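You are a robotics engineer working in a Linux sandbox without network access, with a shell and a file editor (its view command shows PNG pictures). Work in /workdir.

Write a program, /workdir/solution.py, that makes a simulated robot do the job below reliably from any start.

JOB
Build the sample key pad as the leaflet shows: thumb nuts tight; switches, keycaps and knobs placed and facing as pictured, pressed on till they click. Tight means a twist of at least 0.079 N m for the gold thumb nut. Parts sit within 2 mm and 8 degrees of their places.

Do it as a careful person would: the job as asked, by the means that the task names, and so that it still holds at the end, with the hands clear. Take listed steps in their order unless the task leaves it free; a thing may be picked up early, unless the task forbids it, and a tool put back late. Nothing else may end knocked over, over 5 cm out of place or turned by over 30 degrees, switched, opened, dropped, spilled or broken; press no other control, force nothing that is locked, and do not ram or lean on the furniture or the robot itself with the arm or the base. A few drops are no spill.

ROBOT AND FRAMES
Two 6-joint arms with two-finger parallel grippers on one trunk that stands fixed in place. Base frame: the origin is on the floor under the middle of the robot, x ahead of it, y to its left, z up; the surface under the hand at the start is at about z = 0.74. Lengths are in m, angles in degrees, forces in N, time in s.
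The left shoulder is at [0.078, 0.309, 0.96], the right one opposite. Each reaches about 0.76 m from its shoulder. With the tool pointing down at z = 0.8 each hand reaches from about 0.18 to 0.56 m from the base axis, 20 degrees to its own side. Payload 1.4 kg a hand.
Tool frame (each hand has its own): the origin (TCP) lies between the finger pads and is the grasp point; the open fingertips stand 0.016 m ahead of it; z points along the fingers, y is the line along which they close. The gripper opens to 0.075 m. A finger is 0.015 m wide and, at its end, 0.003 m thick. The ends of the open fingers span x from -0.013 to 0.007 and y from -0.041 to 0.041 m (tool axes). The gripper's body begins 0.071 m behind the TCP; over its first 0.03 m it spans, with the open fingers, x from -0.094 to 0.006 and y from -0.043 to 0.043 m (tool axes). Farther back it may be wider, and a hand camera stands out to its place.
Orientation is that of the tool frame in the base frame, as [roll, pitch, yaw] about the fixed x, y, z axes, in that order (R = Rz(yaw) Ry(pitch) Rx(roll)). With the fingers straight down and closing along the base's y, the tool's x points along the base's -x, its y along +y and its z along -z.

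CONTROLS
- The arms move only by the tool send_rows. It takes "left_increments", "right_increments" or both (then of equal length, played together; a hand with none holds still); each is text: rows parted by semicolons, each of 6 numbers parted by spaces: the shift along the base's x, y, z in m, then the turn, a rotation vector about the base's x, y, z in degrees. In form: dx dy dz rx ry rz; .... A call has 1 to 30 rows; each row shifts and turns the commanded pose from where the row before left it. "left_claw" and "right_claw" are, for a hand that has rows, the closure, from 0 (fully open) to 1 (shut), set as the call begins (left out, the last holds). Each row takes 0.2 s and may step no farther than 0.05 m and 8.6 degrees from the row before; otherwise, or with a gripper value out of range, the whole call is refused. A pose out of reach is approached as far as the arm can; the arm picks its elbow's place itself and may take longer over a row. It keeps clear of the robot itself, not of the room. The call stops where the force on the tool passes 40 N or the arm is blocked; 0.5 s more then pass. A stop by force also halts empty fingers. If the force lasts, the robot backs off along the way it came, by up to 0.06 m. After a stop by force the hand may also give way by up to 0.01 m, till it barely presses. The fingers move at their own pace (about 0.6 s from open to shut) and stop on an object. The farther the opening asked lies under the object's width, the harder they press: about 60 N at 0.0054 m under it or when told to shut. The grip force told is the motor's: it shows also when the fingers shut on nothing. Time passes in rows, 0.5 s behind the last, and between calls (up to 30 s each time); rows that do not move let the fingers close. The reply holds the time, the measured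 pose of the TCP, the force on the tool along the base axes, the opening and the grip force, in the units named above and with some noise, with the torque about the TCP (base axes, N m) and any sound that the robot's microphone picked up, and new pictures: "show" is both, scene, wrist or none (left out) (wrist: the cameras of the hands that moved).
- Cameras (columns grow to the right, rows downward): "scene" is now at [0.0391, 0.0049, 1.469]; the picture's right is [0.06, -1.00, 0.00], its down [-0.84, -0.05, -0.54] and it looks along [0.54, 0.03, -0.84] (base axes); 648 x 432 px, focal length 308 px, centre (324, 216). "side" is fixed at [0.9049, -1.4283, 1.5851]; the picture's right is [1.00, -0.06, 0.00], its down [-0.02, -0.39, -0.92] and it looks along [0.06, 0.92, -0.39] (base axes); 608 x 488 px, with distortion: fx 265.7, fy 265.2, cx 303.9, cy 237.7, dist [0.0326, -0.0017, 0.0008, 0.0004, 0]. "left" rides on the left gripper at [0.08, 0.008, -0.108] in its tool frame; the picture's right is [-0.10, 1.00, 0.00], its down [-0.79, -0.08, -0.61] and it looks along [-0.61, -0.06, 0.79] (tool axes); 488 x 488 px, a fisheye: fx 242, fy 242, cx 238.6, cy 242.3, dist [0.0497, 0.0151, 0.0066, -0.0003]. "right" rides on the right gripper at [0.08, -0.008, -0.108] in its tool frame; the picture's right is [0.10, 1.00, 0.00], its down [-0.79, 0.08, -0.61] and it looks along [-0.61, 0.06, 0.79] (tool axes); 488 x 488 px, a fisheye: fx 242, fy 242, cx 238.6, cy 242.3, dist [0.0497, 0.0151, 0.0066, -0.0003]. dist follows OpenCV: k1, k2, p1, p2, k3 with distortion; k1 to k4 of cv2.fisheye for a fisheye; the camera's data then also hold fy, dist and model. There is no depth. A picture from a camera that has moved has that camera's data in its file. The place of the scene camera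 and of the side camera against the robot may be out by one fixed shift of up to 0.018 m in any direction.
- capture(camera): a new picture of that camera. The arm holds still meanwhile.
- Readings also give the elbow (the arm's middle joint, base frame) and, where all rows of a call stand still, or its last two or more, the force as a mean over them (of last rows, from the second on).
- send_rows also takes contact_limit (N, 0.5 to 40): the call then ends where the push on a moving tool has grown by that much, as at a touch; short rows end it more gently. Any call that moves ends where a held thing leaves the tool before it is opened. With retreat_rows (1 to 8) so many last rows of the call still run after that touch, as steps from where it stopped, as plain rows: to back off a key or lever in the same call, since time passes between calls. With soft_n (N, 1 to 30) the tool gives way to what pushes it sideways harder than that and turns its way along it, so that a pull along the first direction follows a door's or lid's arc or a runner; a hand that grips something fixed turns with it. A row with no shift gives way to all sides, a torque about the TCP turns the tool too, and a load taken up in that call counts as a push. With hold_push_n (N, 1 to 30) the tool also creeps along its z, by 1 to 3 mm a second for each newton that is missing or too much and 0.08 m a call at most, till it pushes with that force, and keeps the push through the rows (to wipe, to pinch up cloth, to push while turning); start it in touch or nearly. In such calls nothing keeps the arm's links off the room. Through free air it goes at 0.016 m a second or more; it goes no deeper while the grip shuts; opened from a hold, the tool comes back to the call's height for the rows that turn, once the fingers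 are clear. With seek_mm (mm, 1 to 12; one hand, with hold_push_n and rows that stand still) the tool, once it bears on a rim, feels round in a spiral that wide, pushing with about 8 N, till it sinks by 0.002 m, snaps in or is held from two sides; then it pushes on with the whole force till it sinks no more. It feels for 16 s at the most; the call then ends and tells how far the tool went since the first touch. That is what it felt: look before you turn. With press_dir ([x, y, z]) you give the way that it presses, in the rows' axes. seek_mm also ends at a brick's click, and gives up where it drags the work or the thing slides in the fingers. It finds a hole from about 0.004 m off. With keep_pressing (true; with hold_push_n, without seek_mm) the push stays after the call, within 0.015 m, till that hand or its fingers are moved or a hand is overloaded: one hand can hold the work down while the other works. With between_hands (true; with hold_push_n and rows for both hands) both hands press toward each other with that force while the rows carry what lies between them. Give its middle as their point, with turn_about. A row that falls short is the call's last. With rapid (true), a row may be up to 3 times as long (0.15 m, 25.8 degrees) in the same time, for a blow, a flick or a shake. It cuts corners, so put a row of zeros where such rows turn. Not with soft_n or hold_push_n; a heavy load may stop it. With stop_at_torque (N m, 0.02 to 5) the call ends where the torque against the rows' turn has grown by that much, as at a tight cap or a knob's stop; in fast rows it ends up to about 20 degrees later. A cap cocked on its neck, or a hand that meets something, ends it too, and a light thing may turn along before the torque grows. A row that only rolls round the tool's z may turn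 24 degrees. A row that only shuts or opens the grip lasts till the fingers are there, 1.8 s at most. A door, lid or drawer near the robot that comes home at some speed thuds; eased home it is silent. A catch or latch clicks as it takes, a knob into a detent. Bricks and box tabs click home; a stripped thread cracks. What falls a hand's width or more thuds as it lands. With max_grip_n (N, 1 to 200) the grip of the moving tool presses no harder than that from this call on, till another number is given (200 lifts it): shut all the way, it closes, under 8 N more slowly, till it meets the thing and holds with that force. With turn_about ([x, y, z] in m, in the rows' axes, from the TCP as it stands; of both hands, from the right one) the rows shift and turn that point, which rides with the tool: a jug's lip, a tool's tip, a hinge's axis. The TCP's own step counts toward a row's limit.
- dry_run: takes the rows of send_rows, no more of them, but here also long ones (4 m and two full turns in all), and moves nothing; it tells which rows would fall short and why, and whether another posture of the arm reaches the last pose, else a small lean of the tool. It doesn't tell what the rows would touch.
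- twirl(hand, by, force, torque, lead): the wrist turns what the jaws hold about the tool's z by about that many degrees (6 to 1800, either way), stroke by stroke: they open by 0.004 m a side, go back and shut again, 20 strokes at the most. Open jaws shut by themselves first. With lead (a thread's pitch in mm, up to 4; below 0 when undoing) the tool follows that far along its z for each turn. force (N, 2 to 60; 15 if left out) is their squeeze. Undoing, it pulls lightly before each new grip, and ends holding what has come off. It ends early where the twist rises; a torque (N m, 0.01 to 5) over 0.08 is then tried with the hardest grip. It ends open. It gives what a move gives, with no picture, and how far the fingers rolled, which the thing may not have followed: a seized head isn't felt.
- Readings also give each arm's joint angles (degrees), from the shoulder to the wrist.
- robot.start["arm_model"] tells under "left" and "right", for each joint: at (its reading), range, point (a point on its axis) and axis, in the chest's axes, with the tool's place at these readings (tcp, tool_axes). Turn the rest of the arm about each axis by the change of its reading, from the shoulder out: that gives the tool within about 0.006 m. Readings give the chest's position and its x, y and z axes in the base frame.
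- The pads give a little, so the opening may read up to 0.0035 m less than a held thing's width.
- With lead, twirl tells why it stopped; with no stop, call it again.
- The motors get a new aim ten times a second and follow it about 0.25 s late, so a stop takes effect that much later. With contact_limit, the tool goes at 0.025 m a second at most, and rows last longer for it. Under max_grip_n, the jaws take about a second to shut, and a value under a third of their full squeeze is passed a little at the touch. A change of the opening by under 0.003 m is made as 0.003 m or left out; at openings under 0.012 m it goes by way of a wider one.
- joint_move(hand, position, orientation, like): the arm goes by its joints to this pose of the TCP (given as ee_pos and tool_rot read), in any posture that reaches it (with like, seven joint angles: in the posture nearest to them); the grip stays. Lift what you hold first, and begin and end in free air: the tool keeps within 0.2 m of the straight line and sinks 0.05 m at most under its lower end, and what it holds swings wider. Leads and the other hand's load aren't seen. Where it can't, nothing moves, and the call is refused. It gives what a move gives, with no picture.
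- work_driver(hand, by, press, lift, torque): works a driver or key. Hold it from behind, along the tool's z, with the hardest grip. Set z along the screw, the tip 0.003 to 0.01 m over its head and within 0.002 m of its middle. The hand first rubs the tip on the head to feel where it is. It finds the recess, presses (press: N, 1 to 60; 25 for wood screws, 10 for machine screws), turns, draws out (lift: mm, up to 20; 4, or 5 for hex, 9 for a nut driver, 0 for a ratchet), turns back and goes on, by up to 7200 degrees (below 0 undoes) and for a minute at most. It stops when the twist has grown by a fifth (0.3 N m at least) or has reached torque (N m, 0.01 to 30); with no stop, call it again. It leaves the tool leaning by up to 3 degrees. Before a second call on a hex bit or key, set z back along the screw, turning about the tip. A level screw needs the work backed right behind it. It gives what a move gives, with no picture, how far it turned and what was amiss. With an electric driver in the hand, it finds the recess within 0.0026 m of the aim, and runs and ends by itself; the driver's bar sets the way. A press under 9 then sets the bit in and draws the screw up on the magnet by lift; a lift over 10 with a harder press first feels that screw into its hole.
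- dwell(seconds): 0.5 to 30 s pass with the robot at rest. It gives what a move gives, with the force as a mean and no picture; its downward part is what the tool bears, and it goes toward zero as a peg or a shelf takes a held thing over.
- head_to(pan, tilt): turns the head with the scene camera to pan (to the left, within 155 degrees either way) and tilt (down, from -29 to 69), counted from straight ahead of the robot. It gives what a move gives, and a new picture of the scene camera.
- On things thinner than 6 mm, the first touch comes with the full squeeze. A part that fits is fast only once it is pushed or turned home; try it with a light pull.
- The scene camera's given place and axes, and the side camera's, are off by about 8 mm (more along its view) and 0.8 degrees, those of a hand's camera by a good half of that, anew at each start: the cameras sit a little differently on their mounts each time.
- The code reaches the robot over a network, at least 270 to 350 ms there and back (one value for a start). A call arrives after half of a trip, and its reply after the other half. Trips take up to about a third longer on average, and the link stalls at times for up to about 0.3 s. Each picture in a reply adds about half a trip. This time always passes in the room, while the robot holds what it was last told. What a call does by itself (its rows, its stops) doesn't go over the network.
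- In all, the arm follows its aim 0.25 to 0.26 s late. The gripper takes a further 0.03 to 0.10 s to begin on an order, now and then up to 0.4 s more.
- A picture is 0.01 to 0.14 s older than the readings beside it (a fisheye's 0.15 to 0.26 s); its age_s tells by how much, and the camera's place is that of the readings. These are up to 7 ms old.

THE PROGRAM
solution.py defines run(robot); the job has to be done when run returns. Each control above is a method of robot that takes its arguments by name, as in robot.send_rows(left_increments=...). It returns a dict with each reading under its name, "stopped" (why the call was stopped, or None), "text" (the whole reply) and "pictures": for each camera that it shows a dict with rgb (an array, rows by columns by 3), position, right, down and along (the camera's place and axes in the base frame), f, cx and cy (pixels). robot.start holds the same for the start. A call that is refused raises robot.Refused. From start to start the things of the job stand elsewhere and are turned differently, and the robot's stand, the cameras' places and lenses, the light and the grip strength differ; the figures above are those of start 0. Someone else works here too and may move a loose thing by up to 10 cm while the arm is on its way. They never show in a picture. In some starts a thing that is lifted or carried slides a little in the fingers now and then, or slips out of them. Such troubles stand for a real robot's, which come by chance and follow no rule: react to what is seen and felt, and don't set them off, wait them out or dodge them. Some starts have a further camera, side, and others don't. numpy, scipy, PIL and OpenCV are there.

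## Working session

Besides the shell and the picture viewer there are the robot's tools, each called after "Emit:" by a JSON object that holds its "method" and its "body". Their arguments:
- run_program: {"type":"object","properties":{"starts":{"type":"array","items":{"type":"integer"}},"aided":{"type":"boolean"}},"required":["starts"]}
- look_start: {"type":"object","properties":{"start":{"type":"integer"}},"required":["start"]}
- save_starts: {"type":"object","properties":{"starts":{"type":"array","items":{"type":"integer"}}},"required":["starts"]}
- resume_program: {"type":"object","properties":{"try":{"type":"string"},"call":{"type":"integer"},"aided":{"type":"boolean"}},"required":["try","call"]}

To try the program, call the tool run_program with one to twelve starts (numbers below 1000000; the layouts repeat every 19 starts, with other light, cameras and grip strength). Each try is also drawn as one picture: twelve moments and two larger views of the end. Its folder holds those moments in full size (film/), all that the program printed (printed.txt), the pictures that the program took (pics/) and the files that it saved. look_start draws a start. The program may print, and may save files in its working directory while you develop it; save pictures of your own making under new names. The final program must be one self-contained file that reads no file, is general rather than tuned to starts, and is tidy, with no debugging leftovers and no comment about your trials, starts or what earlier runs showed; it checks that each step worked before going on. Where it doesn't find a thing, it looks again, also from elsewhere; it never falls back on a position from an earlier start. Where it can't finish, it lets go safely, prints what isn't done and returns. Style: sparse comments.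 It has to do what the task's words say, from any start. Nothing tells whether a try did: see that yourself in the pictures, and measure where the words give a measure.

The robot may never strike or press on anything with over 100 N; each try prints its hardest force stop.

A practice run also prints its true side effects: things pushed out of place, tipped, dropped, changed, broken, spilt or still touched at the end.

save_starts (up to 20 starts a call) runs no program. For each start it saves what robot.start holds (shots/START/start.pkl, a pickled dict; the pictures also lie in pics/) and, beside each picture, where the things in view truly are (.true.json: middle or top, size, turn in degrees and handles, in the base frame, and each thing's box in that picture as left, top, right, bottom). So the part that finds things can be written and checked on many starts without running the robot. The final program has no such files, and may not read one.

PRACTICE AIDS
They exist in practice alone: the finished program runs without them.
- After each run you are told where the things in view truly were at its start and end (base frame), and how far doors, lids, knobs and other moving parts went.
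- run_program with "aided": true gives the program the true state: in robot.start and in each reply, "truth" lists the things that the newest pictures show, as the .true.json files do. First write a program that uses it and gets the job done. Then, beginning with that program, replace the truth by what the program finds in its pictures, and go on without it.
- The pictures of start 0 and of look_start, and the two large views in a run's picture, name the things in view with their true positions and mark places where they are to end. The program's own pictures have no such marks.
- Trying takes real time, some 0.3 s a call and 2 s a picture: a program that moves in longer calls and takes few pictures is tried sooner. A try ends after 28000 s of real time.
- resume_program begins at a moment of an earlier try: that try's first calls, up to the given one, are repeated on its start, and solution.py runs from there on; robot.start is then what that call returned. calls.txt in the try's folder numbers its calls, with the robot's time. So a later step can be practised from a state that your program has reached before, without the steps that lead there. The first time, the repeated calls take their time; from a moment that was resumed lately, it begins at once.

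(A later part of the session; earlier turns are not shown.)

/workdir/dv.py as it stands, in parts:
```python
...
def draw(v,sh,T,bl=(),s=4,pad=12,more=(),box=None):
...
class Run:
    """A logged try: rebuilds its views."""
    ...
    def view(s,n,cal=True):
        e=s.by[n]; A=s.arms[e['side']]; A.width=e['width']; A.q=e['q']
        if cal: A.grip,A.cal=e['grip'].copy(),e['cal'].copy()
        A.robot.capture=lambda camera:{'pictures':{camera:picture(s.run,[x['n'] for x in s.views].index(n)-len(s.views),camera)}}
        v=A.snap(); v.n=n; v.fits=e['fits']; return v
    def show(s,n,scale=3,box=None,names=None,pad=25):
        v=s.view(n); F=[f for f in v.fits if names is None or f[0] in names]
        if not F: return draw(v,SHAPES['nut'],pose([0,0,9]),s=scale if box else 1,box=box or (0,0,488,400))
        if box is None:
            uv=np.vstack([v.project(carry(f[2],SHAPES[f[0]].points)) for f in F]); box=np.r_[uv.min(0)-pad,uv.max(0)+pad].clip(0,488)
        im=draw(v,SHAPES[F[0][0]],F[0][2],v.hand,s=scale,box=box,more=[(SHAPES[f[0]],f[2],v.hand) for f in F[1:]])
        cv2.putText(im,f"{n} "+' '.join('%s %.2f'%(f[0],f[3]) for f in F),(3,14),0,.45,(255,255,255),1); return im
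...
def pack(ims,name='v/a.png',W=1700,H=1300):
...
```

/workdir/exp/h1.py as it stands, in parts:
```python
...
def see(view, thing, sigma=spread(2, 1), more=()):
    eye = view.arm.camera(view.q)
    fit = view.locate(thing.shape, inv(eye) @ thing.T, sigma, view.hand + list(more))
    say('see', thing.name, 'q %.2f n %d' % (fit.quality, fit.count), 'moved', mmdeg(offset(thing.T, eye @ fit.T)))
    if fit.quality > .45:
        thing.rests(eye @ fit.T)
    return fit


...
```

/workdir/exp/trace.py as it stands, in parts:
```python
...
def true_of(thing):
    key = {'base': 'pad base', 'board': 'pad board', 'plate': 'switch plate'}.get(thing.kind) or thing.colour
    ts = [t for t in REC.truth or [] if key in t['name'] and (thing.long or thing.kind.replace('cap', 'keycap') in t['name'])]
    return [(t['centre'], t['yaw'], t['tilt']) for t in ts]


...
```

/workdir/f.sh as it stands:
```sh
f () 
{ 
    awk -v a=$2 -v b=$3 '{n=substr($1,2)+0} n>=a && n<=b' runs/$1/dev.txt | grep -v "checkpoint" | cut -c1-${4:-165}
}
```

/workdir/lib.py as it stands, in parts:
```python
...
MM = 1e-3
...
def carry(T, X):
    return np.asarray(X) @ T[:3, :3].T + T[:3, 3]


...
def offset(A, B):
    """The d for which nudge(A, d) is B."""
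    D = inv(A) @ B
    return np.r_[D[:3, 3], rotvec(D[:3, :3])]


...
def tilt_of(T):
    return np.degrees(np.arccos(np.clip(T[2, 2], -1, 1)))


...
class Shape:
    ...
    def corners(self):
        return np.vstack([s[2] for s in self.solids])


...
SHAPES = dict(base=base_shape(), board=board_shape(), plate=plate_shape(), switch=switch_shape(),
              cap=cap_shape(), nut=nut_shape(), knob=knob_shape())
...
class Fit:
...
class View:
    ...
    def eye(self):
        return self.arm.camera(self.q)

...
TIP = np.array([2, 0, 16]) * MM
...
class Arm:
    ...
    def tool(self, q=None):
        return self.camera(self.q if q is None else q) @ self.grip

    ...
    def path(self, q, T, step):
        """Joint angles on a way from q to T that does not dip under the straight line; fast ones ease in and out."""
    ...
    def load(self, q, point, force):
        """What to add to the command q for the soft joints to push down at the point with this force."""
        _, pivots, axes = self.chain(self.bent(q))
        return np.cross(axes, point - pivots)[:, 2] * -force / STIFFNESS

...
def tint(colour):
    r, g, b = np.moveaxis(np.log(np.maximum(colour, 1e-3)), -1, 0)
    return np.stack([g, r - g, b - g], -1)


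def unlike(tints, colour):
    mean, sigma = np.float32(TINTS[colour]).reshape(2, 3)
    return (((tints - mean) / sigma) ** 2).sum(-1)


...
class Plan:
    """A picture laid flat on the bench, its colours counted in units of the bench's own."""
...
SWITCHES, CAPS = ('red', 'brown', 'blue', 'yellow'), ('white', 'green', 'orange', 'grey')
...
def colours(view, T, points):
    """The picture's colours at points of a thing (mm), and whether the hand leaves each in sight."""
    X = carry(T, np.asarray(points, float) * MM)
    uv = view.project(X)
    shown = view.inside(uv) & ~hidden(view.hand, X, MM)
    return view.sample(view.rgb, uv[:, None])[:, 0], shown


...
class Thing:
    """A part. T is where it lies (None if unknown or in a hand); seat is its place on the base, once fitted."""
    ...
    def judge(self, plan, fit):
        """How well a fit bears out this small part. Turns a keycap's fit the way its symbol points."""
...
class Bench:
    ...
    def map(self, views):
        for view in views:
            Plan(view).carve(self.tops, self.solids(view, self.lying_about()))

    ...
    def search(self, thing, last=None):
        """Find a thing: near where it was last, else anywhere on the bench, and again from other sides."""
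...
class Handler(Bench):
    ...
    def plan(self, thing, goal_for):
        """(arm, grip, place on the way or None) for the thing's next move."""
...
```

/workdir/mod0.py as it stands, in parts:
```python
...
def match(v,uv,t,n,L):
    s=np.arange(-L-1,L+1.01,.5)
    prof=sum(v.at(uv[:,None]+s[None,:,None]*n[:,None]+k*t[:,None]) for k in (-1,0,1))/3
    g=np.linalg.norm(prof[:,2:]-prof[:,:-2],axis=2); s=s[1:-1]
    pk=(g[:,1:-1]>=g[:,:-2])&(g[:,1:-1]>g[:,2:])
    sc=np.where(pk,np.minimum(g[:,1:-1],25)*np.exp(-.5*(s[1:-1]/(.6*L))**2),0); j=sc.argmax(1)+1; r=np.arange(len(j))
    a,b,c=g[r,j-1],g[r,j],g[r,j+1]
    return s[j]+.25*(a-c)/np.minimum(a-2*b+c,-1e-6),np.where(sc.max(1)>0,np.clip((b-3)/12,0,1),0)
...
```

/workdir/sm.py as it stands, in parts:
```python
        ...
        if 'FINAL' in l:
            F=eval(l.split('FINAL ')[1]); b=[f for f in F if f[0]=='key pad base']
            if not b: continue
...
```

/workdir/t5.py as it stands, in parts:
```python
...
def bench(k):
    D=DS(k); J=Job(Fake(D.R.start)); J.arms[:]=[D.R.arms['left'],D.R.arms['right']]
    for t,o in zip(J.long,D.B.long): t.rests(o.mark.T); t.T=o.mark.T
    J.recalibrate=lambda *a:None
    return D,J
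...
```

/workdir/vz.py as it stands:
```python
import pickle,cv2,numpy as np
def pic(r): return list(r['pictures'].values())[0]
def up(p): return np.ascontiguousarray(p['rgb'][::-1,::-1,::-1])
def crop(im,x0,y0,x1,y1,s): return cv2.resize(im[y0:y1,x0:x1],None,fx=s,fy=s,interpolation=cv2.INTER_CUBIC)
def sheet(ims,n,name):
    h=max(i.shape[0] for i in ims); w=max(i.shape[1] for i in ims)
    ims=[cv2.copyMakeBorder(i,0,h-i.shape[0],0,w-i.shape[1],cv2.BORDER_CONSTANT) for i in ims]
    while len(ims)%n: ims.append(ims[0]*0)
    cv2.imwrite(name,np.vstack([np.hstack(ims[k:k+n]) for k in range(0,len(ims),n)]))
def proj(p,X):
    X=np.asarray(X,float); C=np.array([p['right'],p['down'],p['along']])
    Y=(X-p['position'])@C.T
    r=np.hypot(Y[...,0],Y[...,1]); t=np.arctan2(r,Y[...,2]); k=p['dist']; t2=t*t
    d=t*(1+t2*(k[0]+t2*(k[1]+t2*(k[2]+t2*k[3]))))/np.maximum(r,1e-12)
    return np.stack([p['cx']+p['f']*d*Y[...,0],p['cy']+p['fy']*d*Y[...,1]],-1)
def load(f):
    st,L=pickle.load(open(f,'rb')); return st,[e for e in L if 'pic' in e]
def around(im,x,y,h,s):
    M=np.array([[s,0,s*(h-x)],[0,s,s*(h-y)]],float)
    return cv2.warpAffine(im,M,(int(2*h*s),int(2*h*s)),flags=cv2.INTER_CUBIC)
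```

```bash
cd /workdir && export OMP_NUM_THREADS=1 && . ./f.sh; f 039_start47 0 62 | grep -v "held q" | head -20; grep -h bearings runs/039_start4[189]/dev.txt runs/034_start0/dev.txt | cut -c1-200; cat > /tmp/a.py <<'E'
import sys; sys.path.insert(0,'/workdir')
from dv import *
R=Run('039_start47')
S={s[0]:s for s in pickle.load(open('runs/039_start47/sent.pkl','rb'))}
for n in list(range(69,89)):
    if n in S:
        s=S[n]; print(n,'cmd-q',np.degrees(s[2]-s[3]),'q',np.degrees(s[3]),'F',s[4][:3])
    if n in R.by:
        v=R.view(n); f=v.fits[-1]; A=v.arm
        T=v.eye@f[2]
        print(n,'   tip',carry(A.tool(),TIP)*1000,'part',T[:3,3]*1000,'tilt %.1f q %.2f'%(tilt_of(T),f[3]))
print(np.degrees(R.arms['left'].limits).T)
E
python3 /tmp/a.py
```

```text
[47 122s] bearings left [-0.06  0.41  0.27  5.74 -0.78 -2.25] missing ['white cap'] sightings 84 misfit [ 6.11 25.8 ]
[47 122s] === STEP base None 0
[47 122s] site [ 0.32 -0.03] -95.0 ['brown switch']
[47 122s] plan brown switch tilt 0 left at [360.  14. 764.] swing -26 tilt 0 clash 0 via left at [406. -17. 762.] swing -107 tilt 0
[52 146s]   confirm brown switch True pics 4 q 0.18 moved [   3.6    0.4   13.8  117.7 -125.1  -30.9]
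[52 146s] plan brown switch tilt 158 left at [349.  14. 759.] swing -117 tilt 30 clash 0 via left at [401. -22. 758.] swing 85 tilt 52
[55 158s]   confirm brown switch True pics 2 q 0.66 moved [ 1.4  0.5  0.1 12.2  6.5 -5. ]
[55 158s] plan brown switch tilt 172 left at [350.  15. 759.] swing -114 tilt 30 clash 0 via left at [414.  -9. 759.] swing -84 tilt 47
[57 163s]   confirm brown switch True pics 1 q 0.72 moved [ 0.8 -0.5 -0.2  3.9 -2.1  0.6]
[59 166s]   grip miss [ 0.5  0.  -2.3] q 0.58
[62 170s]   grip True w 14.7 off [ 0.2  0.1  2.  -0.  -2.6  0.8]
[43 81s] bearings left [ 0.01 -0.21  0.74  3.38 -0.39  0.96] missing ['red switch', 'yellow switch'] sightings 57 misfit [ 3.48 11.26]
[97 214s] bearings right [ 0.04  0.26  0.62  1.21 -2.01 -2.63] missing [] sightings 109 misfit [ 3.51 12.04]
[43 82s] bearings left [-0.28 -0.37  0.71  0.52 -0.86 -5.49] missing ['brown switch'] sightings 53 misfit [ 3.33 18.99]
[89 222s] bearings right [-1.15  0.32  0.52  3.46 -0.09 -2.24] missing [] sightings 99 misfit [ 4.42 22.11]
[42 77s] bearings left [ 0.07 -0.77  1.28  2.34  0.19  2.83] missing ['white cap', 'silver knob'] sightings 46 misfit [ 2.92 16.18]
[103 220s] bearings right [ 0.93 -0.32  1.28 -0.    0.05 -1.54] missing [] sightings 88 misfit [ 2.88 15.39]
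[44 81s] bearings left [ 0.04 -0.49 -0.31 -1.84  2.18 -1.74] missing ['white cap', 'grey cap', 'red switch', 'blue switch', 'yellow switch', 'gold nut', 'silver knob'] sightings 34 misfit [ 5.42 16.26
[91 182s] bearings right [ 0.42 -0.37  0.35 -2.69  0.67  3.44] missing ['white cap', 'red switch', 'yellow switch'] sightings 65 misfit [ 4.34 15.16]
69    tip [406.99 -15.18 771.35] part [412.17  -7.67 750.14] tilt 90.8 q 0.69
70 cmd-q [-0.12  0.58 -0.38 -0.2   0.52  0.13] q [ 30.65  68.78  40.9   64.52  91.2  -56.7 ] F [-2.1  1.2  0. ]
71    tip [501.56  85.58 765.5 ] part [507.66  82.6  739.49] tilt 1.3 q 0.81
72 cmd-q [-0.26 -0.27  1.73 -0.82 -0.45 -0.49] q [ 30.61  75.59  32.91  66.21  90.93 -56.92] F [0.7 0.2 0.9]
73    tip [507.8   81.57 740.54] part [513.53  78.84 739.09] tilt 1.3 q 0.79
74 cmd-q [-0.18 -1.27  0.81 -0.27 -0.27 -0.4 ] q [ 25.88  64.15  51.03  54.15  77.47 -60.87] F [ 2.7 -0.6 -0.1]
76    tip [508.32  80.74 753.68] part [506.23  83.55 740.36] tilt 1.3 q 0.80
77    tip [508.32  80.74 753.68] part [506.22  83.54 740.33] tilt 1.3 q 0.79
78 cmd-q [ 0.08  0.51 -0.8  -0.31  0.25  0.19] q [ 30.49  72.26  34.42  69.16  90.74 -57.19] F [-1.9  1.6 -0.3]
79    tip [501.11  86.03 763.95] part [509.19  78.86 738.43] tilt 1.7 q 0.81
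80    tip [501.11  86.03 763.95] part [509.15  78.91 738.4 ] tilt 1.8 q 0.82
82 cmd-q [-0.07 -0.26 -0.83  0.41  0.13 -0.01] q [ 32.36  74.39  31.3   66.3   96.68 -56.8 ] F [ 0.1 -0.1 -0.6]
83 cmd-q [-0.14 -0.61  0.29  0.3  -0.33 -0.26] q [ 26.08  63.19  52.42  53.65  77.62 -61.02] F [ 2.3 -1.6 -0.6]
84    tip [508.23  79.12 757.69] part [503.73  84.2  738.11] tilt 1.6 q 0.80
85    tip [508.23  79.12 757.69] part [508.36  82.07 742.07] tilt 0.9 q 0.80
86    tip [508.23  79.12 757.69] part [508.4   82.03 742.1 ] tilt 0.8 q 0.79
87 cmd-q [-0.26  0.32 -0.18 -0.02 -0.64 -0.16] q [ 25.8   61.28  60.1   46.4   77.51 -61.06] F [ 0.7 -0.8 -0.2]
88    tip [505.28  82.73 741.2 ] part [504.41  83.79 739.03] tilt 0.9 q 0.75
[[-148.  -88.    2.  -88.    2. -118.]
 [ 173.  118.  175.   88.  178.  118.]]
```

```bash
cd /workdir && export OMP_NUM_THREADS=1 && cat > /tmp/why.py <<'E'
import sys; sys.path.insert(0,'/workdir')
from dv import *
def why(R,n,th,k=0):
    v=R.view(n); f=v.fits[k]; fit=Fit(f[2],quality=f[3],count=f[4]); plan=Plan(v)
    inner = (th.corners[::1 + len(th.corners) // 30] - th.middle) / MM
    c, shown = colours(v, fit.T, th.middle / MM + np.vstack([inner * s for s in (.4, .6, .75)]))
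    c = (c[shown] + 4) / plan.bench; c = c[np.argsort(np.linalg.norm(tint(c)[:, 1:], axis=1))[len(c) // 2:]]; t=tint(np.median(c,0))
    print(n,th.name,'q %.2f n %d'%f[3:5],'shown %.2f'%shown.mean(),'tint',t,'bench',plan.bench.round(),[ '%s %.1f'%(k,unlike(t,k)) for k in (SWITCHES if th.kind=='switch' else [th.colour])],'judge %.2f'%th.judge(plan,fit))
def one(R,n,k=0,s=4,pad=22):
    v=R.view(n); f=v.fits[k]; im=draw(v,SHAPES[f[0]],f[2],v.hand,s=s,pad=pad); cv2.putText(im,'%s %d q%.2f'%(R.run[-2:],n,f[3]),(3,14),0,.5,(255,255,255),1); return im
E
cat /tmp/why.py > /tmp/a.py; cat >> /tmp/a.py <<'E'
ims=[]
for run,ns,col in (('039_start47',(49,),'brown'),('039_start41',(294,),'red'),('039_start41',(323,411),'brown'),('039_start48',(287,),'red'),('039_start49',(329,401,483),'red')):
    R=Run(run)
    for n in ns: why(R,n,Thing('switch',col)); ims.append(one(R,n))
pack(ims)
E
python3 /tmp/a.py
```

```text
49 brown switch q 0.57 n 176 shown 1.00 tint [-0.99  0.59 -0.36] bench [114. 134. 123.] ['red 43.0', 'brown 7.5', 'blue 85.9', 'yellow 31.0'] judge 0.42
294 red switch q 0.56 n 176 shown 1.00 tint [-1.26  1.21 -0.04] bench [110. 136. 122.] ['red 4.7', 'brown 65.1', 'blue 121.9', 'yellow 197.8'] judge 0.46
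323 brown switch q 0.46 n 161 shown 1.00 tint [-1.13  0.6  -0.4 ] bench [109. 127. 110.] ['red 52.2', 'brown 10.5', 'blue 92.7', 'yellow 34.7'] judge 0.25
411 brown switch q 0.57 n 161 shown 1.00 tint [-1.21  0.58 -0.39] bench [121. 140. 122.] ['red 51.2', 'brown 10.2', 'blue 91.3', 'yellow 34.6'] judge 0.36
287 red switch q 0.52 n 176 shown 1.00 tint [-1.24  1.27 -0.04] bench [141. 163. 150.] ['red 5.2', 'brown 73.8', 'blue 128.8', 'yellow 218.2'] judge 0.41
329 red switch q 0.56 n 176 shown 1.00 tint [-1.36  1.33 -0.06] bench [121. 134. 115.] ['red 7.4', 'brown 85.4', 'blue 139.9', 'yellow 246.3'] judge 0.41
401 red switch q 0.43 n 113 shown 1.00 tint [0.06 0.12 0.04] bench [128. 139. 121.] ['red 13.7', 'brown 17.8', 'blue 24.7', 'yellow 21.1'] judge 0.13
483 red switch q 0.38 n 139 shown 1.00 tint [-1.28  0.95  0.06] bench [129. 139. 121.] ['red 1.5', 'brown 33.9', 'blue 83.2', 'yellow 116.6'] judge 0.32
```

View /workdir/v/a.png

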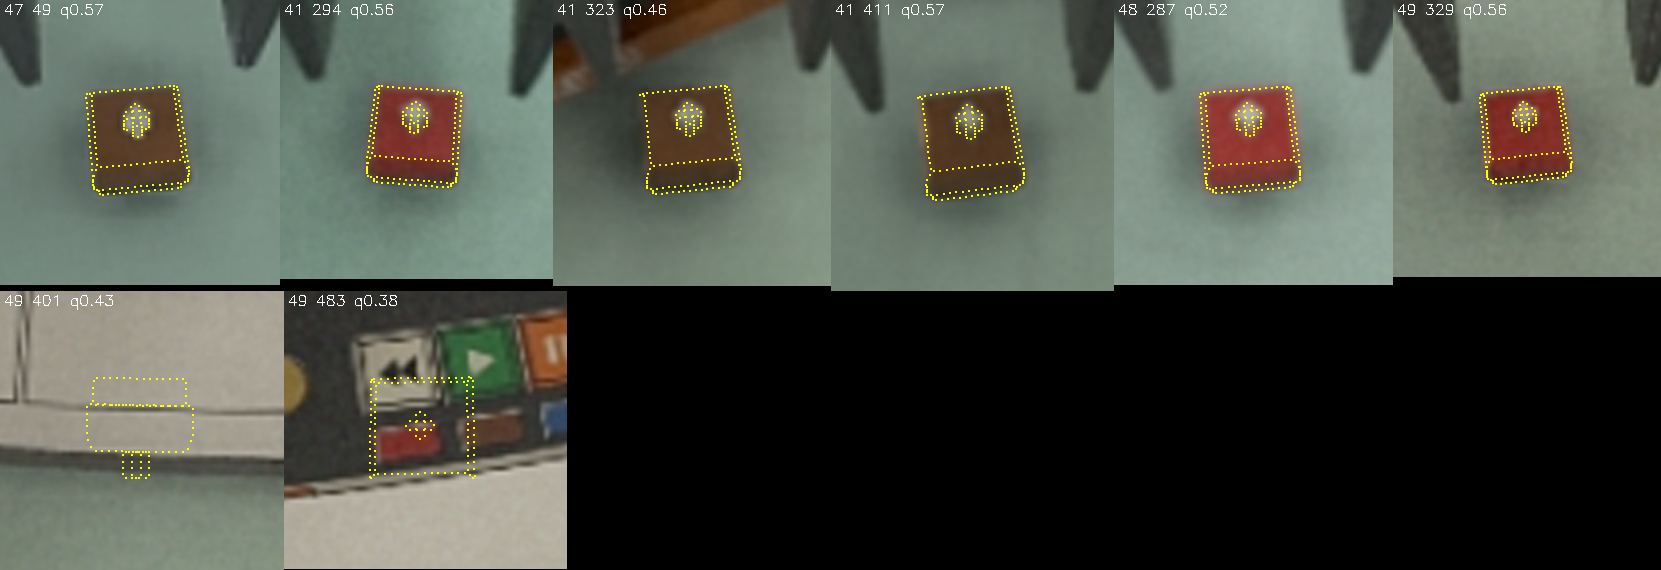

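```bash
cd /workdir && export OMP_NUM_THREADS=1 && . ./f.sh; echo 49; f 039_start49 100 128 | grep -v "held q" | cut -c1-120| head -24; echo 41; f 039_start41 326 362 | cut -c1-125 | head -32
```

```text
49
[103 220s] bearings right [ 0.93 -0.32  1.28 -0.    0.05 -1.54] missing [] sightings 88 misfit [ 2.88 15.39]
[103 220s] plan board tilt 5 left at [370. 333. 763.] swing 62 tilt 5 clash 0 direct
[106 236s]   confirm board True pics 1 q 0.83 moved [-0.3  0.1  0.5  0.6  0.4 -0.1]
[108 240s]   grip miss [ 0.4  1.2 -0. ] q 0.78
[111 244s]   grip True w 10.8 off [-0.9  0.1 -0.   0.1  0.1 -0.1]
[114 253s]     pad ('q 0.64', array([-0.9, -0.3, -3.5,  0. , -0.1, -0.1]))
[114 253s]   sight {} layer [0. 0. 0.] part [ 1.8 46.5 31.4  0.9  0.4  0.1]
[116 259s]   peck aim [0. 0. 0.] landed [-1.1  0.1  0. ] over rim 2.8 Fz 7.5
[117 261s]   peck aim [ 0.7 -0.  -0. ] landed [-0.6 -0.8  0. ] over rim 2.6 Fz 6.5
[118 264s]   peck aim [1.4 0.4 0. ] landed [ 1.4  1.  -0.1] over rim -7.4 Fz 0.1
[124 272s]     pad ('q 0.62', array([-0. , -0.1, -0.6, -0. ,  0.2, -0.1]))
[125 272s]     pad ('q 0.61', array([ 0.1,  0.2, -1. , -0. ,  0.2, -0.3]))
[126 272s]     pad ('q 0.62', array([ 0.1,  0.1, -1.2, -0. ,  0.2, -0.1]))
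[126 272s]   STUCK the board does not sit right
[126 272s] === STEP board None 0
[126 272s] plan board tilt 1 right at [323.  32. 775.] swing 43 tilt 1 clash 0 direct
41
[326 796s]   confirm brown switch False pics 4 q 0.42 moved [0. 0. 0. 0. 0. 0.]
[326 796s]   SEARCH brown switch
[333 821s]   found brown switch [ 0.29 -0.06  0.75] tilt 0 [([0.301, -0.062, 0.748], -121.0, 0)]
[333 821s] plan brown switch tilt 0 left at [287. -63. 763.] swing -63 tilt 0 clash 24 direct
[338 835s]   confirm brown switch True pics 2 q 0.60 moved [-0.6 -1.5  0.2 -0.2 -0.   1.9]
[340 840s]   grip miss [ 1.4 -1.1 -0.4] q 0.48
[343 844s]     held q ['0.65', '0.67'] [-0.4  0.2  0.5 -0.3  0.   0.9]
[343 844s]   grip True w 14.3 off [ 0.1 -0.3 -0.1  0.  -0.6 -0.9]
[345 848s]     held q ['0.42', '0.48'] [ 0.1  0.2  0.4 -0.2 -0.1 -0.1]
[345 848s]     pad ('q 0.64', array([-1.1, -0.4,  1.2,  0.1,  0. , -2.9]))
[346 848s]     held q ['0.43', '0.47'] [ 0.   0.2  0.4 -0.1 -0.1  0.1]
[346 848s]     pad ('q 0.64', array([ 0.1,  0. ,  0.1, -0. , -0. , -0.1]))
[346 848s]   sight {} layer [-0.1 -0.1 -0.1] part [-0.4 -0.5 19.8 -0.2 -0.4  3.5]
[347 853s]   peck aim [4. 0. 0.] landed [ 4.3  0.7 -0.2] over rim -2.0 Fz 6.0
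[348 853s]     held q ['0.33', '0.36'] [-0.2  0.1  0.1 -0.   0.2  0.6]
[348 853s]     pad ('q 0.60', array([-0.5,  0.2, -0.5,  0. ,  0.1,  0.1]))
[348 853s]     pad ('q 0.50', array([ 0. , -0. , -1.4, -0. ,  0.4,  0. ]))
[348 853s]   sight {'touching': True} layer [-0.4 -0.1 -0.3] part [ 4.3  0.5  3.6 -0.5  0.2  0.5]
[349 857s]   peck aim [-0. -0.  0.] landed [0.  0.4 0.1] over rim -0.5 Fz 6.3
[350 860s]   peck aim [-0.1 -0.6  0. ] landed [ 0.1 -1.5  0. ] over rim -1.5 Fz 4.9
[351 863s]   press 10 Fz 10.5 moved [-1.1 -1.2 -2.8]
[352 865s]   press 18 Fz 19.4 moved [-1.1 -0.6 -1.7]
[353 867s]   press 24 Fz 24.9 moved [-0.6 -0.4 -1.2]
[354 870s]   press 29 Fz 29.4 moved [-1.7  1.2 -2.2]
[355 872s]   press 33 Fz 31.5 moved [-1.6  1.5 -4.2]
[356 874s]    >> send_rows stopped in row 6 (left hand): the arm was blocked (hand on something outside); the commanded pose 
[357 876s]   press 37 Fz 2.0 moved [ 5.1 -1.2 11.7]
[358 879s]   peck aim [-0.2  0.4  0. ] landed [ 0.5 -0.6  0. ] over rim -3.2 Fz 5.4
[359 881s]   press 10 Fz 11.4 moved [-1.4 -1.1 -1.1]
[360 883s]   press 18 Fz 19.1 moved [-0.9 -0.3 -1.7]
[361 886s]   press 24 Fz 24.9 moved [-1.1 -0.5 -1.5]
[362 888s]   press 29 Fz 29.7 moved [-1.7  1.2 -2.1]
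```

```bash
cd /workdir && export OMP_NUM_THREADS=1 && cat /tmp/why.py > /tmp/a.py; cat >> /tmp/a.py <<'E'
ims=[]
R=Run('039_start47')
for n in (151,156,157): ims.append(R.show(n,2.5,pad=12)); print([(f[0],round(f[3],2),np.r_[offset(f[1],f[2])[:3]*1000,np.degrees(offset(f[1],f[2])[3:])].round(1)) for f in R.by[n]['fits']])
R=Run('039_start49')
for n in (124,): ims.append(R.show(n,2.5,pad=12)); print([(f[0],round(f[3],2),np.r_[offset(f[1],f[2])[:3]*1000,np.degrees(offset(f[1],f[2])[3:])].round(1)) for f in R.by[n]['fits']])
pack(ims)
E
python3 /tmp/a.py
```

```text
Traceback (most recent call last):
  File "/tmp/a.py", line 13, in <module>
    for n in (151,156,157): ims.append(R.show(n,2.5,pad=12)); print([(f[0],round(f[3],2),np.r_[offset(f[1],f[2])[:3]*1000,np.degrees(offset(f[1],f[2])[3:])].round(1)) for f in R.by[n]['fits']])
                                       ~~~~~~^^^^^^^^^^^^^^
  File "/workdir/dv.py", line 39, in show
    v=s.view(n); F=[f for f in v.fits if names is None or f[0] in names]
  File "/workdir/dv.py", line 34, in view
    e=s.by[n]; A=s.arms[e['side']]; A.width=e['width']; A.q=e['q']
      ~~~~^^^
KeyError: 151
```

```bash
cd /workdir && export OMP_NUM_THREADS=1 && cat /tmp/why.py > /tmp/a.py; cat >> /tmp/a.py <<'E'
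ims=[]
def fl(R,n): print(n,[(f[0],round(f[3],2),np.r_[offset(f[1],f[2])[:3]*1000,np.degrees(offset(f[1],f[2])[3:])].round(1)) for f in R.by[n]['fits']])
R=Run('039_start47')
for n in (157,): ims.append(R.show(n,2.5,pad=12)); fl(R,n)
R=Run('039_start49')
for n in (124,): ims.append(R.show(n,2.5,pad=12)); fl(R,n)
R=Run('039_start41')
for n in (342,343,345,348):
    if n in R.by: ims.append(R.show(n,5,names=['switch'],pad=22)); 
pack(ims)
for n in (341,342,343,344,345,347,350,355): 
    e=[x for x in R.log if x[0]==n][0]; print(n,e[1],e[3].get('left_width'),e[3].get('left_grip_force'),[(t['centre'],t['yaw'],t['tilt']) for t in e[3].get('truth') or [] if 'brown' in t['name'] or 'red key' in t['name']])
E
python3 /tmp/a.py; . ./f.sh; f 039_start41 362 470 | grep -v "held q\|    pad" | grep "peck\|STUCK\|snap\|checked\|grip" | cut -c1-100 | awk 'NR%2==0' | head -24
```

```text
157 [('base', 0.55, array([-0.9,  0.1, -3.1, -0. , -0.1, -0.2])), ('board', 0.7, array([ 0.5,  0.3,  6.7, -0.2,  0.3,  0.2]))]
124 [('base', 0.62, array([-0. , -0.1, -4. , -0. ,  0.2, -0.1])), ('board', 0.82, array([1.2, 1. , 5.1, 1. , 0.4, 0. ]))]
341 send_rows 0.0143 56.4 [([0.361, 0.046, 0.766], -8.0, 0), ([0.299, -0.061, 0.748], -119.0, 0)]
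342 send_rows 0.0143 56.2 [([0.361, 0.046, 0.766], -8.0, 0), ([0.298, -0.06, 0.768], -119.0, 1)]
343 capture None None [([0.361, 0.046, 0.766], -8.0, 0), ([0.299, -0.06, 0.768], -119.0, 0)]
344 send_rows 0.0143 55.9 [([0.361, 0.046, 0.766], -8.0, 0), ([0.358, 0.028, 0.788], -95.0, 1)]
345 capture None None [([0.361, 0.046, 0.766], -8.0, 0), ([0.357, 0.028, 0.787], -95.0, 1)]
347 send_rows 0.0143 55.5 [([0.361, 0.046, 0.766], -8.0, 0), ([0.362, 0.028, 0.77], -99.0, 1)]
350 send_rows 0.0143 56.0 [([0.361, 0.046, 0.766], -8.0, 0), ([0.359, 0.028, 0.769], -99.0, 1)]
355 send_rows 0.0143 56.0 [([0.361, 0.046, 0.766], -8.0, 0), ([0.358, 0.027, 0.767], -99.0, 1)]
[373 915s]   peck aim [-1.4  1.6  0. ] landed [0.4 1.4 0. ] over rim -0.6 Fz 6.0
[381 936s]   peck aim [4. 0. 0.] landed [3.9 0.6 0. ] over rim -0.5 Fz 8.3
[384 944s]   peck aim [-1.7  1.3  0. ] landed [-1.2  1.  -0.1] over rim -0.4 Fz 5.9
[386 950s]   peck aim [-1.6  0.2  0. ] landed [-2.7 -0.3 -0.1] over rim 0.0 Fz 6.0
[388 956s]   peck aim [-1.3  0.8  0. ] landed [-2.   1.1  0.1] over rim -0.5 Fz 6.0
[391 964s]   peck aim [1.8 0.9 0. ] landed [0.3 1.4 0.3] over rim -0.5 Fz 6.0
[400 985s]   peck aim [2.5 0.7 0. ] landed [ 4.  -0.2 -0.1] over rim -0.3 Fz 5.8
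[402 992s]   peck aim [1.1 0.4 0. ] landed [-1.1  1.7 -0.1] over rim -0.5 Fz 7.2
[403 995s]   STUCK the brown switch does not go in
[428 1038s]   grip True w 14.3 off [-0.7 -0.1  1.   0.  -0.8 -0.4]
[434 1052s]   peck aim [-0. -0.  0.] landed [0.9 1.5 0. ] over rim 0.2 Fz 7.1
[439 1064s]    >> send_rows heard: snap
[448 1080s]   grip miss [ 0.1 -1.8 -2.3] q 0.59
[463 1107s]   grip miss [ 1.3 -0.8  0.3] q 0.59
[470 1124s]   peck aim [0. 4. 0.] landed [-0.3  4.4  0.1] over rim -0.4 Fz 6.8
```

View /workdir/v/a.png

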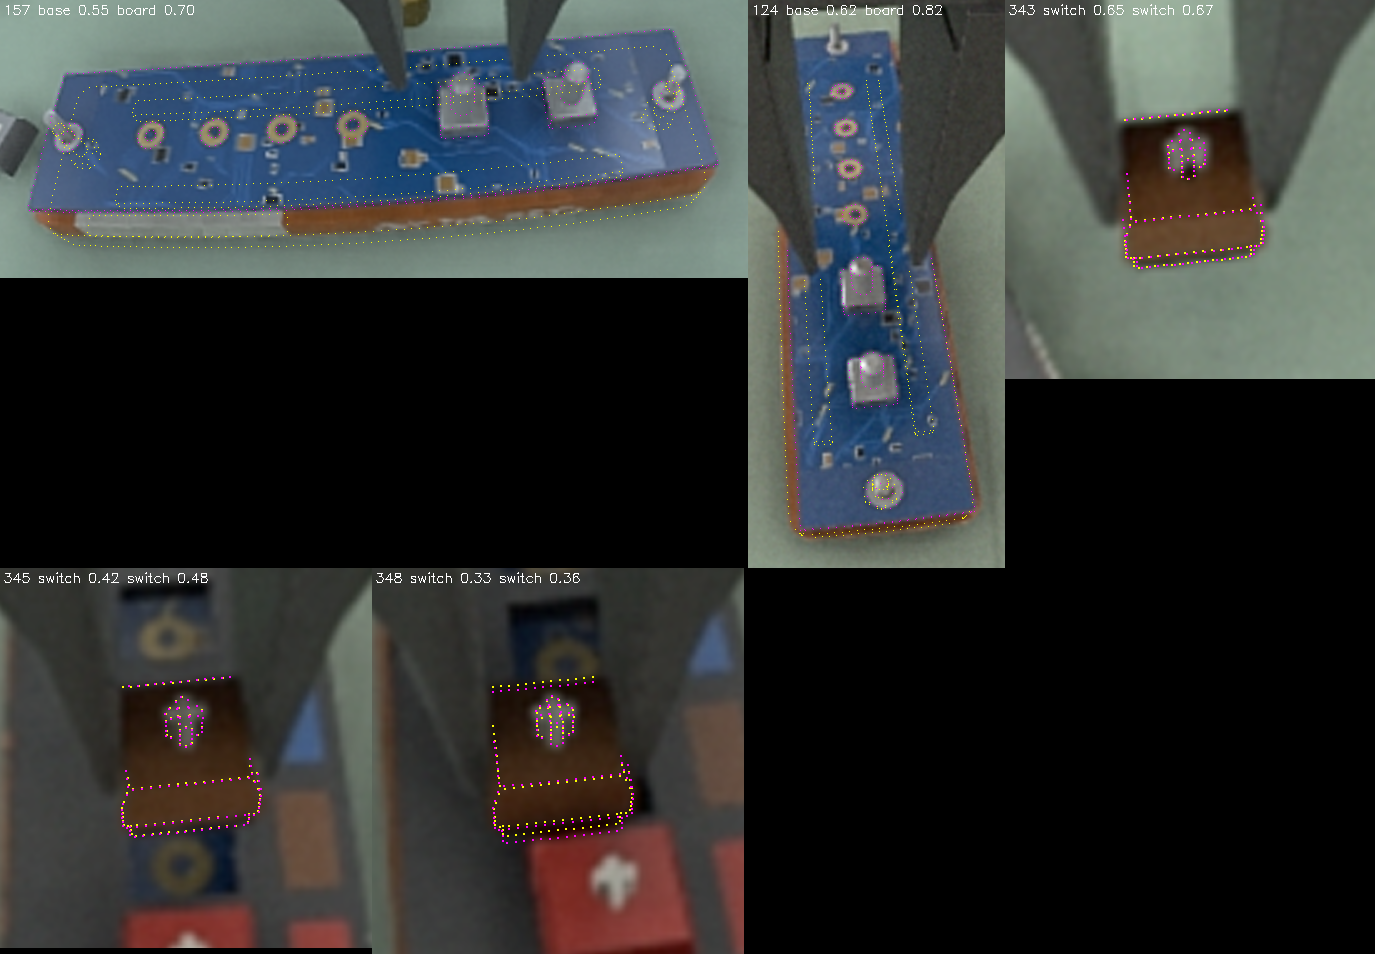

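```bash
cd /workdir && export OMP_NUM_THREADS=1 && cat > pk.py <<'E'
# pk.py run first last: pecks and presses with the truth (pad frame, mm from the seat)
import sys,re,pickle,numpy as np
run=sys.argv[1]; a,b=map(int,sys.argv[2:4])
log={e[0]:e for e in pickle.load(open(f'/workdir/runs/{run}/log.pkl','rb'))[1]}
for l in open(f'/workdir/runs/{run}/dev.txt'):
    m=re.match(r'\[(\d+) ',l)
    if not m: continue
    n=int(m.group(1))
    if 'STEP' in l: k=l.split('STEP ')[1].split(); key={'board':'pad board','plate':'switch plate'}.get(k[0],k[1]); x=float(k[2]); z=dict(switch=11,cap=20,knob=18,nut=15,board=11,plate=5,base=0)[k[0]]
    if a<=n<=b and re.search('peck|  press|sight|snap|STUCK|STEP',l):
        s=''
        tr=log[n][3].get('truth') or []
        B=[t for t in tr if t['name']=='key pad base']; P=[t for t in tr if key in t['name']]
        if B and P and re.search('peck|press',l):
            B=B[0]; an=np.radians(B['yaw']); R=np.array([[np.cos(an),np.sin(an),0],[-np.sin(an),np.cos(an),0],[0,0,1]])
            d,t=min(((R@(np.array(t['centre'])-B['centre'])*1000-[x,0,z],t) for t in P),key=lambda e:np.linalg.norm(e[0]))
            s='TRUE %.0f %.0f %.0f yaw %d tilt %d'%(*d,(t['yaw']-B['yaw'])%360,t['tilt'])
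        print(n,re.sub(r'\s+',' ',l.split('] ',1)[1].replace("{'touching': True}",'T').replace('landed','ld').replace('over rim','h')).replace('[ ','[')[:75],s)
E
python3 pk.py 039_start41 345 367; python3 pk.py 039_start48 300 325; grep -n "plan red switch" runs/039_start48/dev.txt | head -3 | cut -c1-150
```

```text
346  sight {} layer [-0.1 -0.1 -0.1] part [-0.4 -0.5 19.8 -0.2 -0.4 3.5]  
347  peck aim [4. 0. 0.] ld [4.3 0.7 -0.2] h -2.0 Fz 6.0  TRUE -1 3 4 yaw 359 tilt 1
348  sight T layer [-0.4 -0.1 -0.3] part [4.3 0.5 3.6 -0.5 0.2 0.5]  
349  peck aim [-0. -0. 0.] ld [0. 0.4 0.1] h -0.5 Fz 6.3  TRUE -2 0 4 yaw 359 tilt 1
350  peck aim [-0.1 -0.6 0. ] ld [0.1 -1.5 0. ] h -1.5 Fz 4.9  TRUE -1 1 3 yaw 359 tilt 1
351  press 10 Fz 10.5 moved [-1.1 -1.2 -2.8]  TRUE 1 -0 1 yaw 359 tilt 1
352  press 18 Fz 19.4 moved [-1.1 -0.6 -1.7]  TRUE 1 -0 1 yaw 359 tilt 1
353  press 24 Fz 24.9 moved [-0.6 -0.4 -1.2]  TRUE 1 -0 1 yaw 359 tilt 1
354  press 29 Fz 29.4 moved [-1.7 1.2 -2.2]  TRUE 1 -0 1 yaw 359 tilt 1
355  press 33 Fz 31.5 moved [-1.6 1.5 -4.2]  TRUE 1 -0 1 yaw 359 tilt 1
357  press 37 Fz 2.0 moved [5.1 -1.2 11.7]  TRUE -0 -0 1 yaw 358 tilt 1
358  peck aim [-0.2 0.4 0. ] ld [0.5 -0.6 0. ] h -3.2 Fz 5.4  TRUE -0 -0 1 yaw 359 tilt 1
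359  press 10 Fz 11.4 moved [-1.4 -1.1 -1.1]  TRUE -0 -0 1 yaw 359 tilt 1
360  press 18 Fz 19.1 moved [-0.9 -0.3 -1.7]  TRUE -0 -0 1 yaw 359 tilt 1
361  press 24 Fz 24.9 moved [-1.1 -0.5 -1.5]  TRUE -0 -0 1 yaw 359 tilt 1
362  press 29 Fz 29.7 moved [-1.7 1.2 -2.1]  TRUE -0 -0 1 yaw 359 tilt 1
363  press 33 Fz 31.7 moved [-1.8 0.6 -3.5]  TRUE -0 -0 1 yaw 359 tilt 1
365  press 37 Fz 0.7 moved [6. -0.3 11.2]  TRUE -0 -0 2 yaw 358 tilt 1
366  peck aim [-1.1 0.8 0. ] ld [-0.1 -0.5 0.2] h -3.3 Fz 5.0  TRUE -0 -0 1 yaw 359 tilt 1
367  press 10 Fz 10.3 moved [-0.8 -0.6 -1.2]  TRUE -0 -0 1 yaw 359 tilt 1
305  sight {} layer [0.1 0. 0. ] part [-1.1 1. 16.8 -0.2 -0.4 1.2]  
306  peck aim [0. -4. 0.] ld [1.2 -3.7 -0.1] h -0.8 Fz 5.7  TRUE -1 5 4 yaw 359 tilt 1
307  sight T layer [0.1 0. 0. ] part [0.8 -4.2 4. 0.3 0.6 -0.1]  
308  peck aim [-0. -0. 0.] ld [0.7 -0.4 -0.2] h -0.5 Fz 6.6  TRUE -2 2 4 yaw 359 tilt 1
309  peck aim [-0.7 0.3 0. ] ld [-0.9 -1.5 -0.2] h -0.1 Fz 6.3  TRUE -1 4 4 yaw 359 tilt 0
310  peck aim [-0.3 1.3 0. ] ld [0.6 0.4 -0.2] h -0.2 Fz 5.7  TRUE -2 2 4 yaw 359 tilt 0
311  peck aim [-1.2 1.2 0. ] ld [-1. -0.5 -0.2] h -0.1 Fz 6.3  TRUE -1 2 4 yaw 359 tilt 0
312  peck aim [-0.6 2.2 0. ] ld [0.8 2.7 -0. ] h -0.4 Fz 6.1  TRUE -2 -1 4 yaw 359 tilt 0
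313  peck aim [-1.3 1. 0. ] ld [-0.1 0.7 -0.2] h -3.2 Fz 5.5  TRUE -1 -0 1 yaw 359 tilt 0
314  press 10 Fz 11.1 moved [-0.7 -0.2 -1.4]  TRUE -1 -0 1 yaw 359 tilt 0
315  press 18 Fz 17.7 moved [-0.4 0.3 -1.7]  TRUE -1 -0 1 yaw 359 tilt 1
316  press 24 Fz 24.6 moved [-1.2 1.2 -1.9]  TRUE -1 -0 1 yaw 359 tilt 1
317  press 29 Fz 29.6 moved [-1.4 0.5 -2.5]  TRUE -1 -0 1 yaw 359 tilt 1
319  press 33 Fz 1.8 moved [3. -1.9 8.4]  TRUE -1 -0 1 yaw 359 tilt 1
320  peck aim [0. -4. 0.] ld [0.5 -4.3 0.1] h 0.1 Fz 6.9  TRUE 0 4 4 yaw 359 tilt 0
321  sight T layer [0. 0. 0.] part [0.2 -3.9 4.1 0.1 0.1 0.2]  
322  peck aim [0.3 -0.4 0. ] ld [-1.8 -1.6 0. ] h -0.0 Fz 5.6  TRUE 0 4 4 yaw 359 tilt 0
323  peck aim [1.3 0.1 0. ] ld [2.3 0.3 -0.1] h -0.2 Fz 5.3  TRUE -4 1 4 yaw 359 tilt 1
324  peck aim [-1.4 0.8 0. ] ld [-2.8 -1.3 0.1] h -0.2 Fz 6.3  TRUE 1 4 4 yaw 359 tilt 0
325  peck aim [-0.4 1.7 0. ] ld [0.7 1.5 -0.2] h -0.2 Fz 7.1  TRUE -3 1 4 yaw 359 tilt 0
155:[269 735s] plan red switch tilt 0 right at [606. -24. 758.] swing -2 tilt 42 clash 0 via right at [433.  32. 759.] swing -41 tilt 42
163:[284 768s] plan red switch tilt 0 left at [446.  34. 762.] swing 36 tilt 0 clash 0 direct
167:[293 790s] plan red switch tilt 0 left at [446.  35. 763.] swing 36 tilt 0 clash 0 direct
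```

```bash
cd /workdir && for r in 41 48; do echo $r; grep "STEP s\|plan .* switch.*direct\|grip True\|press 10\|snap\|blocked" runs/039_start$r/dev.txt | awk '/STEP s/{on=1} on' | python3 -c "
import sys,re
out=[];
for l in sys.stdin:
    l=re.sub(r'\s+',' ',l)
    n=l.split()[0][1:]
    if 'plan' in l: plan=re.search(r'plan (\w+) switch tilt \d+ (\w+)',l).groups()
    elif 'grip True' in l: g=l.split('True ')[1]; 
    elif 'press 10' in l: last=n
    elif 'snap' in l or 'blocked' in l:
        k=(plan,g,'snap' if 'snap' in l else 'BLOCK')
        if not out or out[-1]!=k: out.append(k); print(n,*k)
" | head -12; done; python3 pk.py 039_start48 560 600 | grep -B6 -A1 -m1 snap
```

```text
41
316 ('red', 'right') w 14.3 off [-0.7 -0.3 0.6 -0.4 -0.3 0. ]  snap
356 ('brown', 'left') w 14.3 off [ 0.1 -0.3 -0.1 0. -0.6 -0.9]  BLOCK
439 ('brown', 'left') w 14.3 off [-0.7 -0.1 1. 0. -0.8 -0.4]  snap
479 ('blue', 'left') w 14.3 off [-1.5 -0.2 -0. 0.3 -0. -0.4]  snap
508 ('yellow', 'right') w 14.3 off [ 0.4 -0.2 -0.7 -0.3 0.5 -0.5]  snap
529 ('yellow', 'right') w 17.0 off [-1.4 -0.3 -0.9 -0.2 0.7 0.1]  snap
567 ('yellow', 'right') w 17.0 off [ 1.1 -0. -0.3 0.3 0.6 -0.2]  snap
606 ('yellow', 'right') w 16.7 off [-0.6 -0.4 1. 0.1 1.3 0. ]  snap
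645 ('yellow', 'right') w 16.4 off [-2.5 -0.3 1.2 0. 1.3 0.1]  snap
685 ('yellow', 'right') w 16.7 off [-1.6 -0.1 -1.2 -0.2 0.5 0. ]  snap
48
318 ('red', 'left') w 14.4 off [-1.5 0.1 -1. -0. 0.5 0. ]  BLOCK
378 ('red', 'left') w 14.4 off [-1.3 0.1 -0.4 0.2 0.2 0.1]  BLOCK
451 ('red', 'left') w 14.4 off [ 0.5 0.1 -0.5 0.1 0.4 -0. ]  BLOCK
543 ('red', 'left') w 14.4 off [-0.3 0. 0.2 0.1 -0.1 -0. ]  BLOCK
640 ('red', 'left') w 14.4 off [-0.6 -0.1 -0.4 -0.1 0.3 0.3]  BLOCK
683 ('red', 'left') w 14.4 off [-1.7 0.1 -0.2 -0.1 -0. 0.1]  BLOCK
690 ('red', 'left') w 14.4 off [-1.7 0.1 -0.2 -0.1 -0. 0.1]  snap
788 ('brown', 'right') w 14.4 off [ 1.1 -0.3 -0.3 -0.4 -0.5 1.5]  snap
851 ('blue', 'right') w 14.4 off [ 0.2 0. -0.7 -0. -0.8 0.9]  snap
920 ('yellow', 'left') w 14.4 off [-0.6 0.1 0.2 0.2 0.4 -0.3]  snap
953 ('yellow', 'left') w 16.9 off [-1.3 -0. 0.5 -0.2 1.2 0.5]  snap
```

```bash
cd /workdir && python3 pk.py 039_start48 676 691; python3 pk.py 039_start41 434 440; python3 pk.py 039_start48 780 788 | tail -6; cat > /tmp/a.py <<'E'
import pickle,numpy as np
np.set_printoptions(precision=1,suppress=True,linewidth=170)
for run,ns in (('039_start48',(313,314,315,316,317,689,690)),('039_start41',(352,354,355,437,438,439))):
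    S={s[0]:s for s in pickle.load(open(f'/workdir/runs/{run}/sent.pkl','rb'))}
    for n in ns:
        if n in S: s=S[n]; print(n,'lag',np.degrees(s[2]-s[3]),'q',np.degrees(s[3]),'F',s[4][:3],'T',(s[4][3:]*100).round())
E
python3 /tmp/a.py
```

```text
676  peck aim [0. -4. 0.] ld [-0.1 -3.9 0. ] h -0.8 Fz 5.3  TRUE 0 4 4 yaw 270 tilt 1
677  sight T layer [0.1 0.1 0. ] part [-0.4 -4.4 3.9 0.1 0.8 0.3]  
678  peck aim [-0. -0. 0.] ld [-0.5 1.2 -0. ] h -3.9 Fz 4.7  TRUE -1 -0 1 yaw 269 tilt 0
679  press 10 Fz 11.5 moved [-0.8 -0.2 -1.3]  TRUE 0 -0 1 yaw 269 tilt 1
680  press 18 Fz 19.7 moved [-1.2 -0.5 -1.7]  TRUE 0 -0 1 yaw 269 tilt 1
681  press 24 Fz 24.9 moved [-0.7 0.7 -1.5]  TRUE 0 -0 0 yaw 269 tilt 1
682  press 29 Fz 30.3 moved [-1.1 0.9 -2.2]  TRUE 0 -0 0 yaw 269 tilt 1
684  press 33 Fz 1.5 moved [3.6 -0.8 7.9]  TRUE 0 -0 1 yaw 269 tilt 2
685  peck aim [0.2 -1. 0. ] ld [0.5 -2.2 0.2] h -0.4 Fz 5.2  TRUE -1 3 4 yaw 270 tilt 0
686  peck aim [-0. 0.1 0. ] ld [1.1 0.3 -0.3] h -0.1 Fz 5.0  TRUE -2 1 4 yaw 269 tilt 1
687  peck aim [-1. -0.3 0. ] ld [0.2 -0.6 0.1] h -0.3 Fz 5.4  TRUE -1 2 4 yaw 270 tilt 0
688  peck aim [-1.6 -0.1 0. ] ld [-2.3 -0.9 -0.2] h -0.1 Fz 6.0  TRUE 1 2 4 yaw 269 tilt 0
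689  peck aim [-0.6 0.4 0. ] ld [-0.1 0.9 -0. ] h -1.6 Fz 4.4  TRUE -1 -0 3 yaw 269 tilt 1
690  >> send_rows heard: snap  
690  press 10 Fz 12.9 moved [-0.9 -0.2 -4. ]  TRUE 0 -0 0 yaw 270 tilt 1
434  peck aim [-0. -0. 0.] ld [0.9 1.5 0. ] h 0.2 Fz 7.1  TRUE -2 -1 4 yaw 359 tilt 1
435  peck aim [-0.6 -0.9 0. ] ld [-0. -0.6 -0.2] h -3.1 Fz 6.3  TRUE 0 1 1 yaw 359 tilt 1
436  press 10 Fz 11.2 moved [-1.2 -0.8 -1.4]  TRUE 0 1 1 yaw 359 tilt 1
437  press 18 Fz 18.5 moved [-1.1 -0.8 -1.7]  TRUE 0 1 1 yaw 359 tilt 1
438  press 24 Fz 24.5 moved [-0.3 -0.3 -1. ]  TRUE 0 1 0 yaw 359 tilt 1
439  >> send_rows heard: snap  
439  press 29 Fz 29.1 moved [-2.1 1.6 -2.8]  TRUE 0 1 0 yaw 359 tilt 0
784  peck aim [1.6 2. 0. ] ld [-0.2 -1.1 0.1] h -3.3 Fz 5.8  TRUE -0 -0 1 yaw 271 tilt 1
785  press 10 Fz 12.2 moved [-0.2 0.1 -1.2]  TRUE -0 -1 1 yaw 271 tilt 1
786  press 18 Fz 19.7 moved [-0.4 0.2 -1.6]  TRUE -0 -1 1 yaw 271 tilt 1
787  press 24 Fz 25.4 moved [-0.5 0.1 -1.3]  TRUE -0 -1 0 yaw 271 tilt 1
788  >> send_rows heard: snap  
788  press 29 Fz 29.8 moved [-1.3 -0.8 -3.8]  TRUE -0 -0 0 yaw 271 tilt 1
313 lag [-0.1  1.2  0.9 -1.3  0.   0.2] q [ 54.2  60.6  58.2  58.9  90.1 -31.5] F [-0.1 -0.2  5.5] T [ 4.  6. -2.]
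314 lag [-0.   3.7  1.7 -1.5 -1.3 -0. ] q [ 54.2  60.7  58.4  58.6  90.  -31.5] F [ 0.   0.4 11.1] T [ 7.  9. -2.]
315 lag [ 0.   6.3  2.7 -2.8 -2.4  0.1] q [ 54.2  60.7  58.8  58.3  89.8 -31.6] F [-0.6  0.9 17.7] T [ 4. 17.  0.]
316 lag [-0.   8.1  3.7 -4.1 -3.3 -0.1] q [ 54.2  60.8  59.1  58.2  89.8 -31.5] F [ 0.6 -0.9 24.6] T [ 7. 19.  2.]
317 lag [-0.1  9.7  4.3 -4.6 -4.1  0. ] q [ 54.3  60.9  59.5  57.9  89.8 -31.6] F [ 0.8 -0.6 29.6] T [17. 24.  6.]
689 lag [-0.   1.7  0.4 -1.  -0.1  0.2] q [ 54.1  61.   57.   60.3  90.4 -31. ] F [-1.   0.   4.4] T [ 0.  1. -3.]
690 lag [-0.1  3.5  1.4 -1.3 -1.3  0. ] q [ 54.1  61.3  57.4  59.7  90.3 -31. ] F [ 1.2 -2.5 12.9] T [10. 23.  1.]
352 lag [-0.1  5.3  2.5 -3.4 -3.7 -0. ] q [ 50.3  45.5  88.1  43.4  90.8 -51. ] F [ 0.  -0.5 19.4] T [-3. 11.  0.]
354 lag [-0.   8.2  3.7 -5.7 -6.3 -0.1] q [ 50.3  45.8  88.5  43.1  90.5 -51. ] F [-0.3  0.5 29.4] T [-3. 18. -3.]
355 lag [ 0.1  8.9  4.2 -6.2 -7.1 -0.1] q [ 50.2  46.2  88.9  42.7  90.1 -51.1] F [-1.1 -0.3 31.5] T [-1. 16.  0.]
437 lag [-0.1  5.2  2.6 -3.  -3.6 -0. ] q [ 49.7  44.2  89.7  42.5  90.5 -51.4] F [-0.7 -0.3 18.5] T [3. 4. 2.]
438 lag [ 0.   6.8  3.5 -4.2 -5.  -0.1] q [ 49.7  44.4  89.7  42.3  90.3 -51.3] F [-0.3 -0.2 24.5] T [5. 4. 3.]
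439 lag [-0.   8.1  3.6 -4.9 -6.1  0. ] q [ 49.8  44.5  90.3  42.   90.2 -51.4] F [ 0.8 -0.8 29.1] T [ 1. 11.  2.]
```

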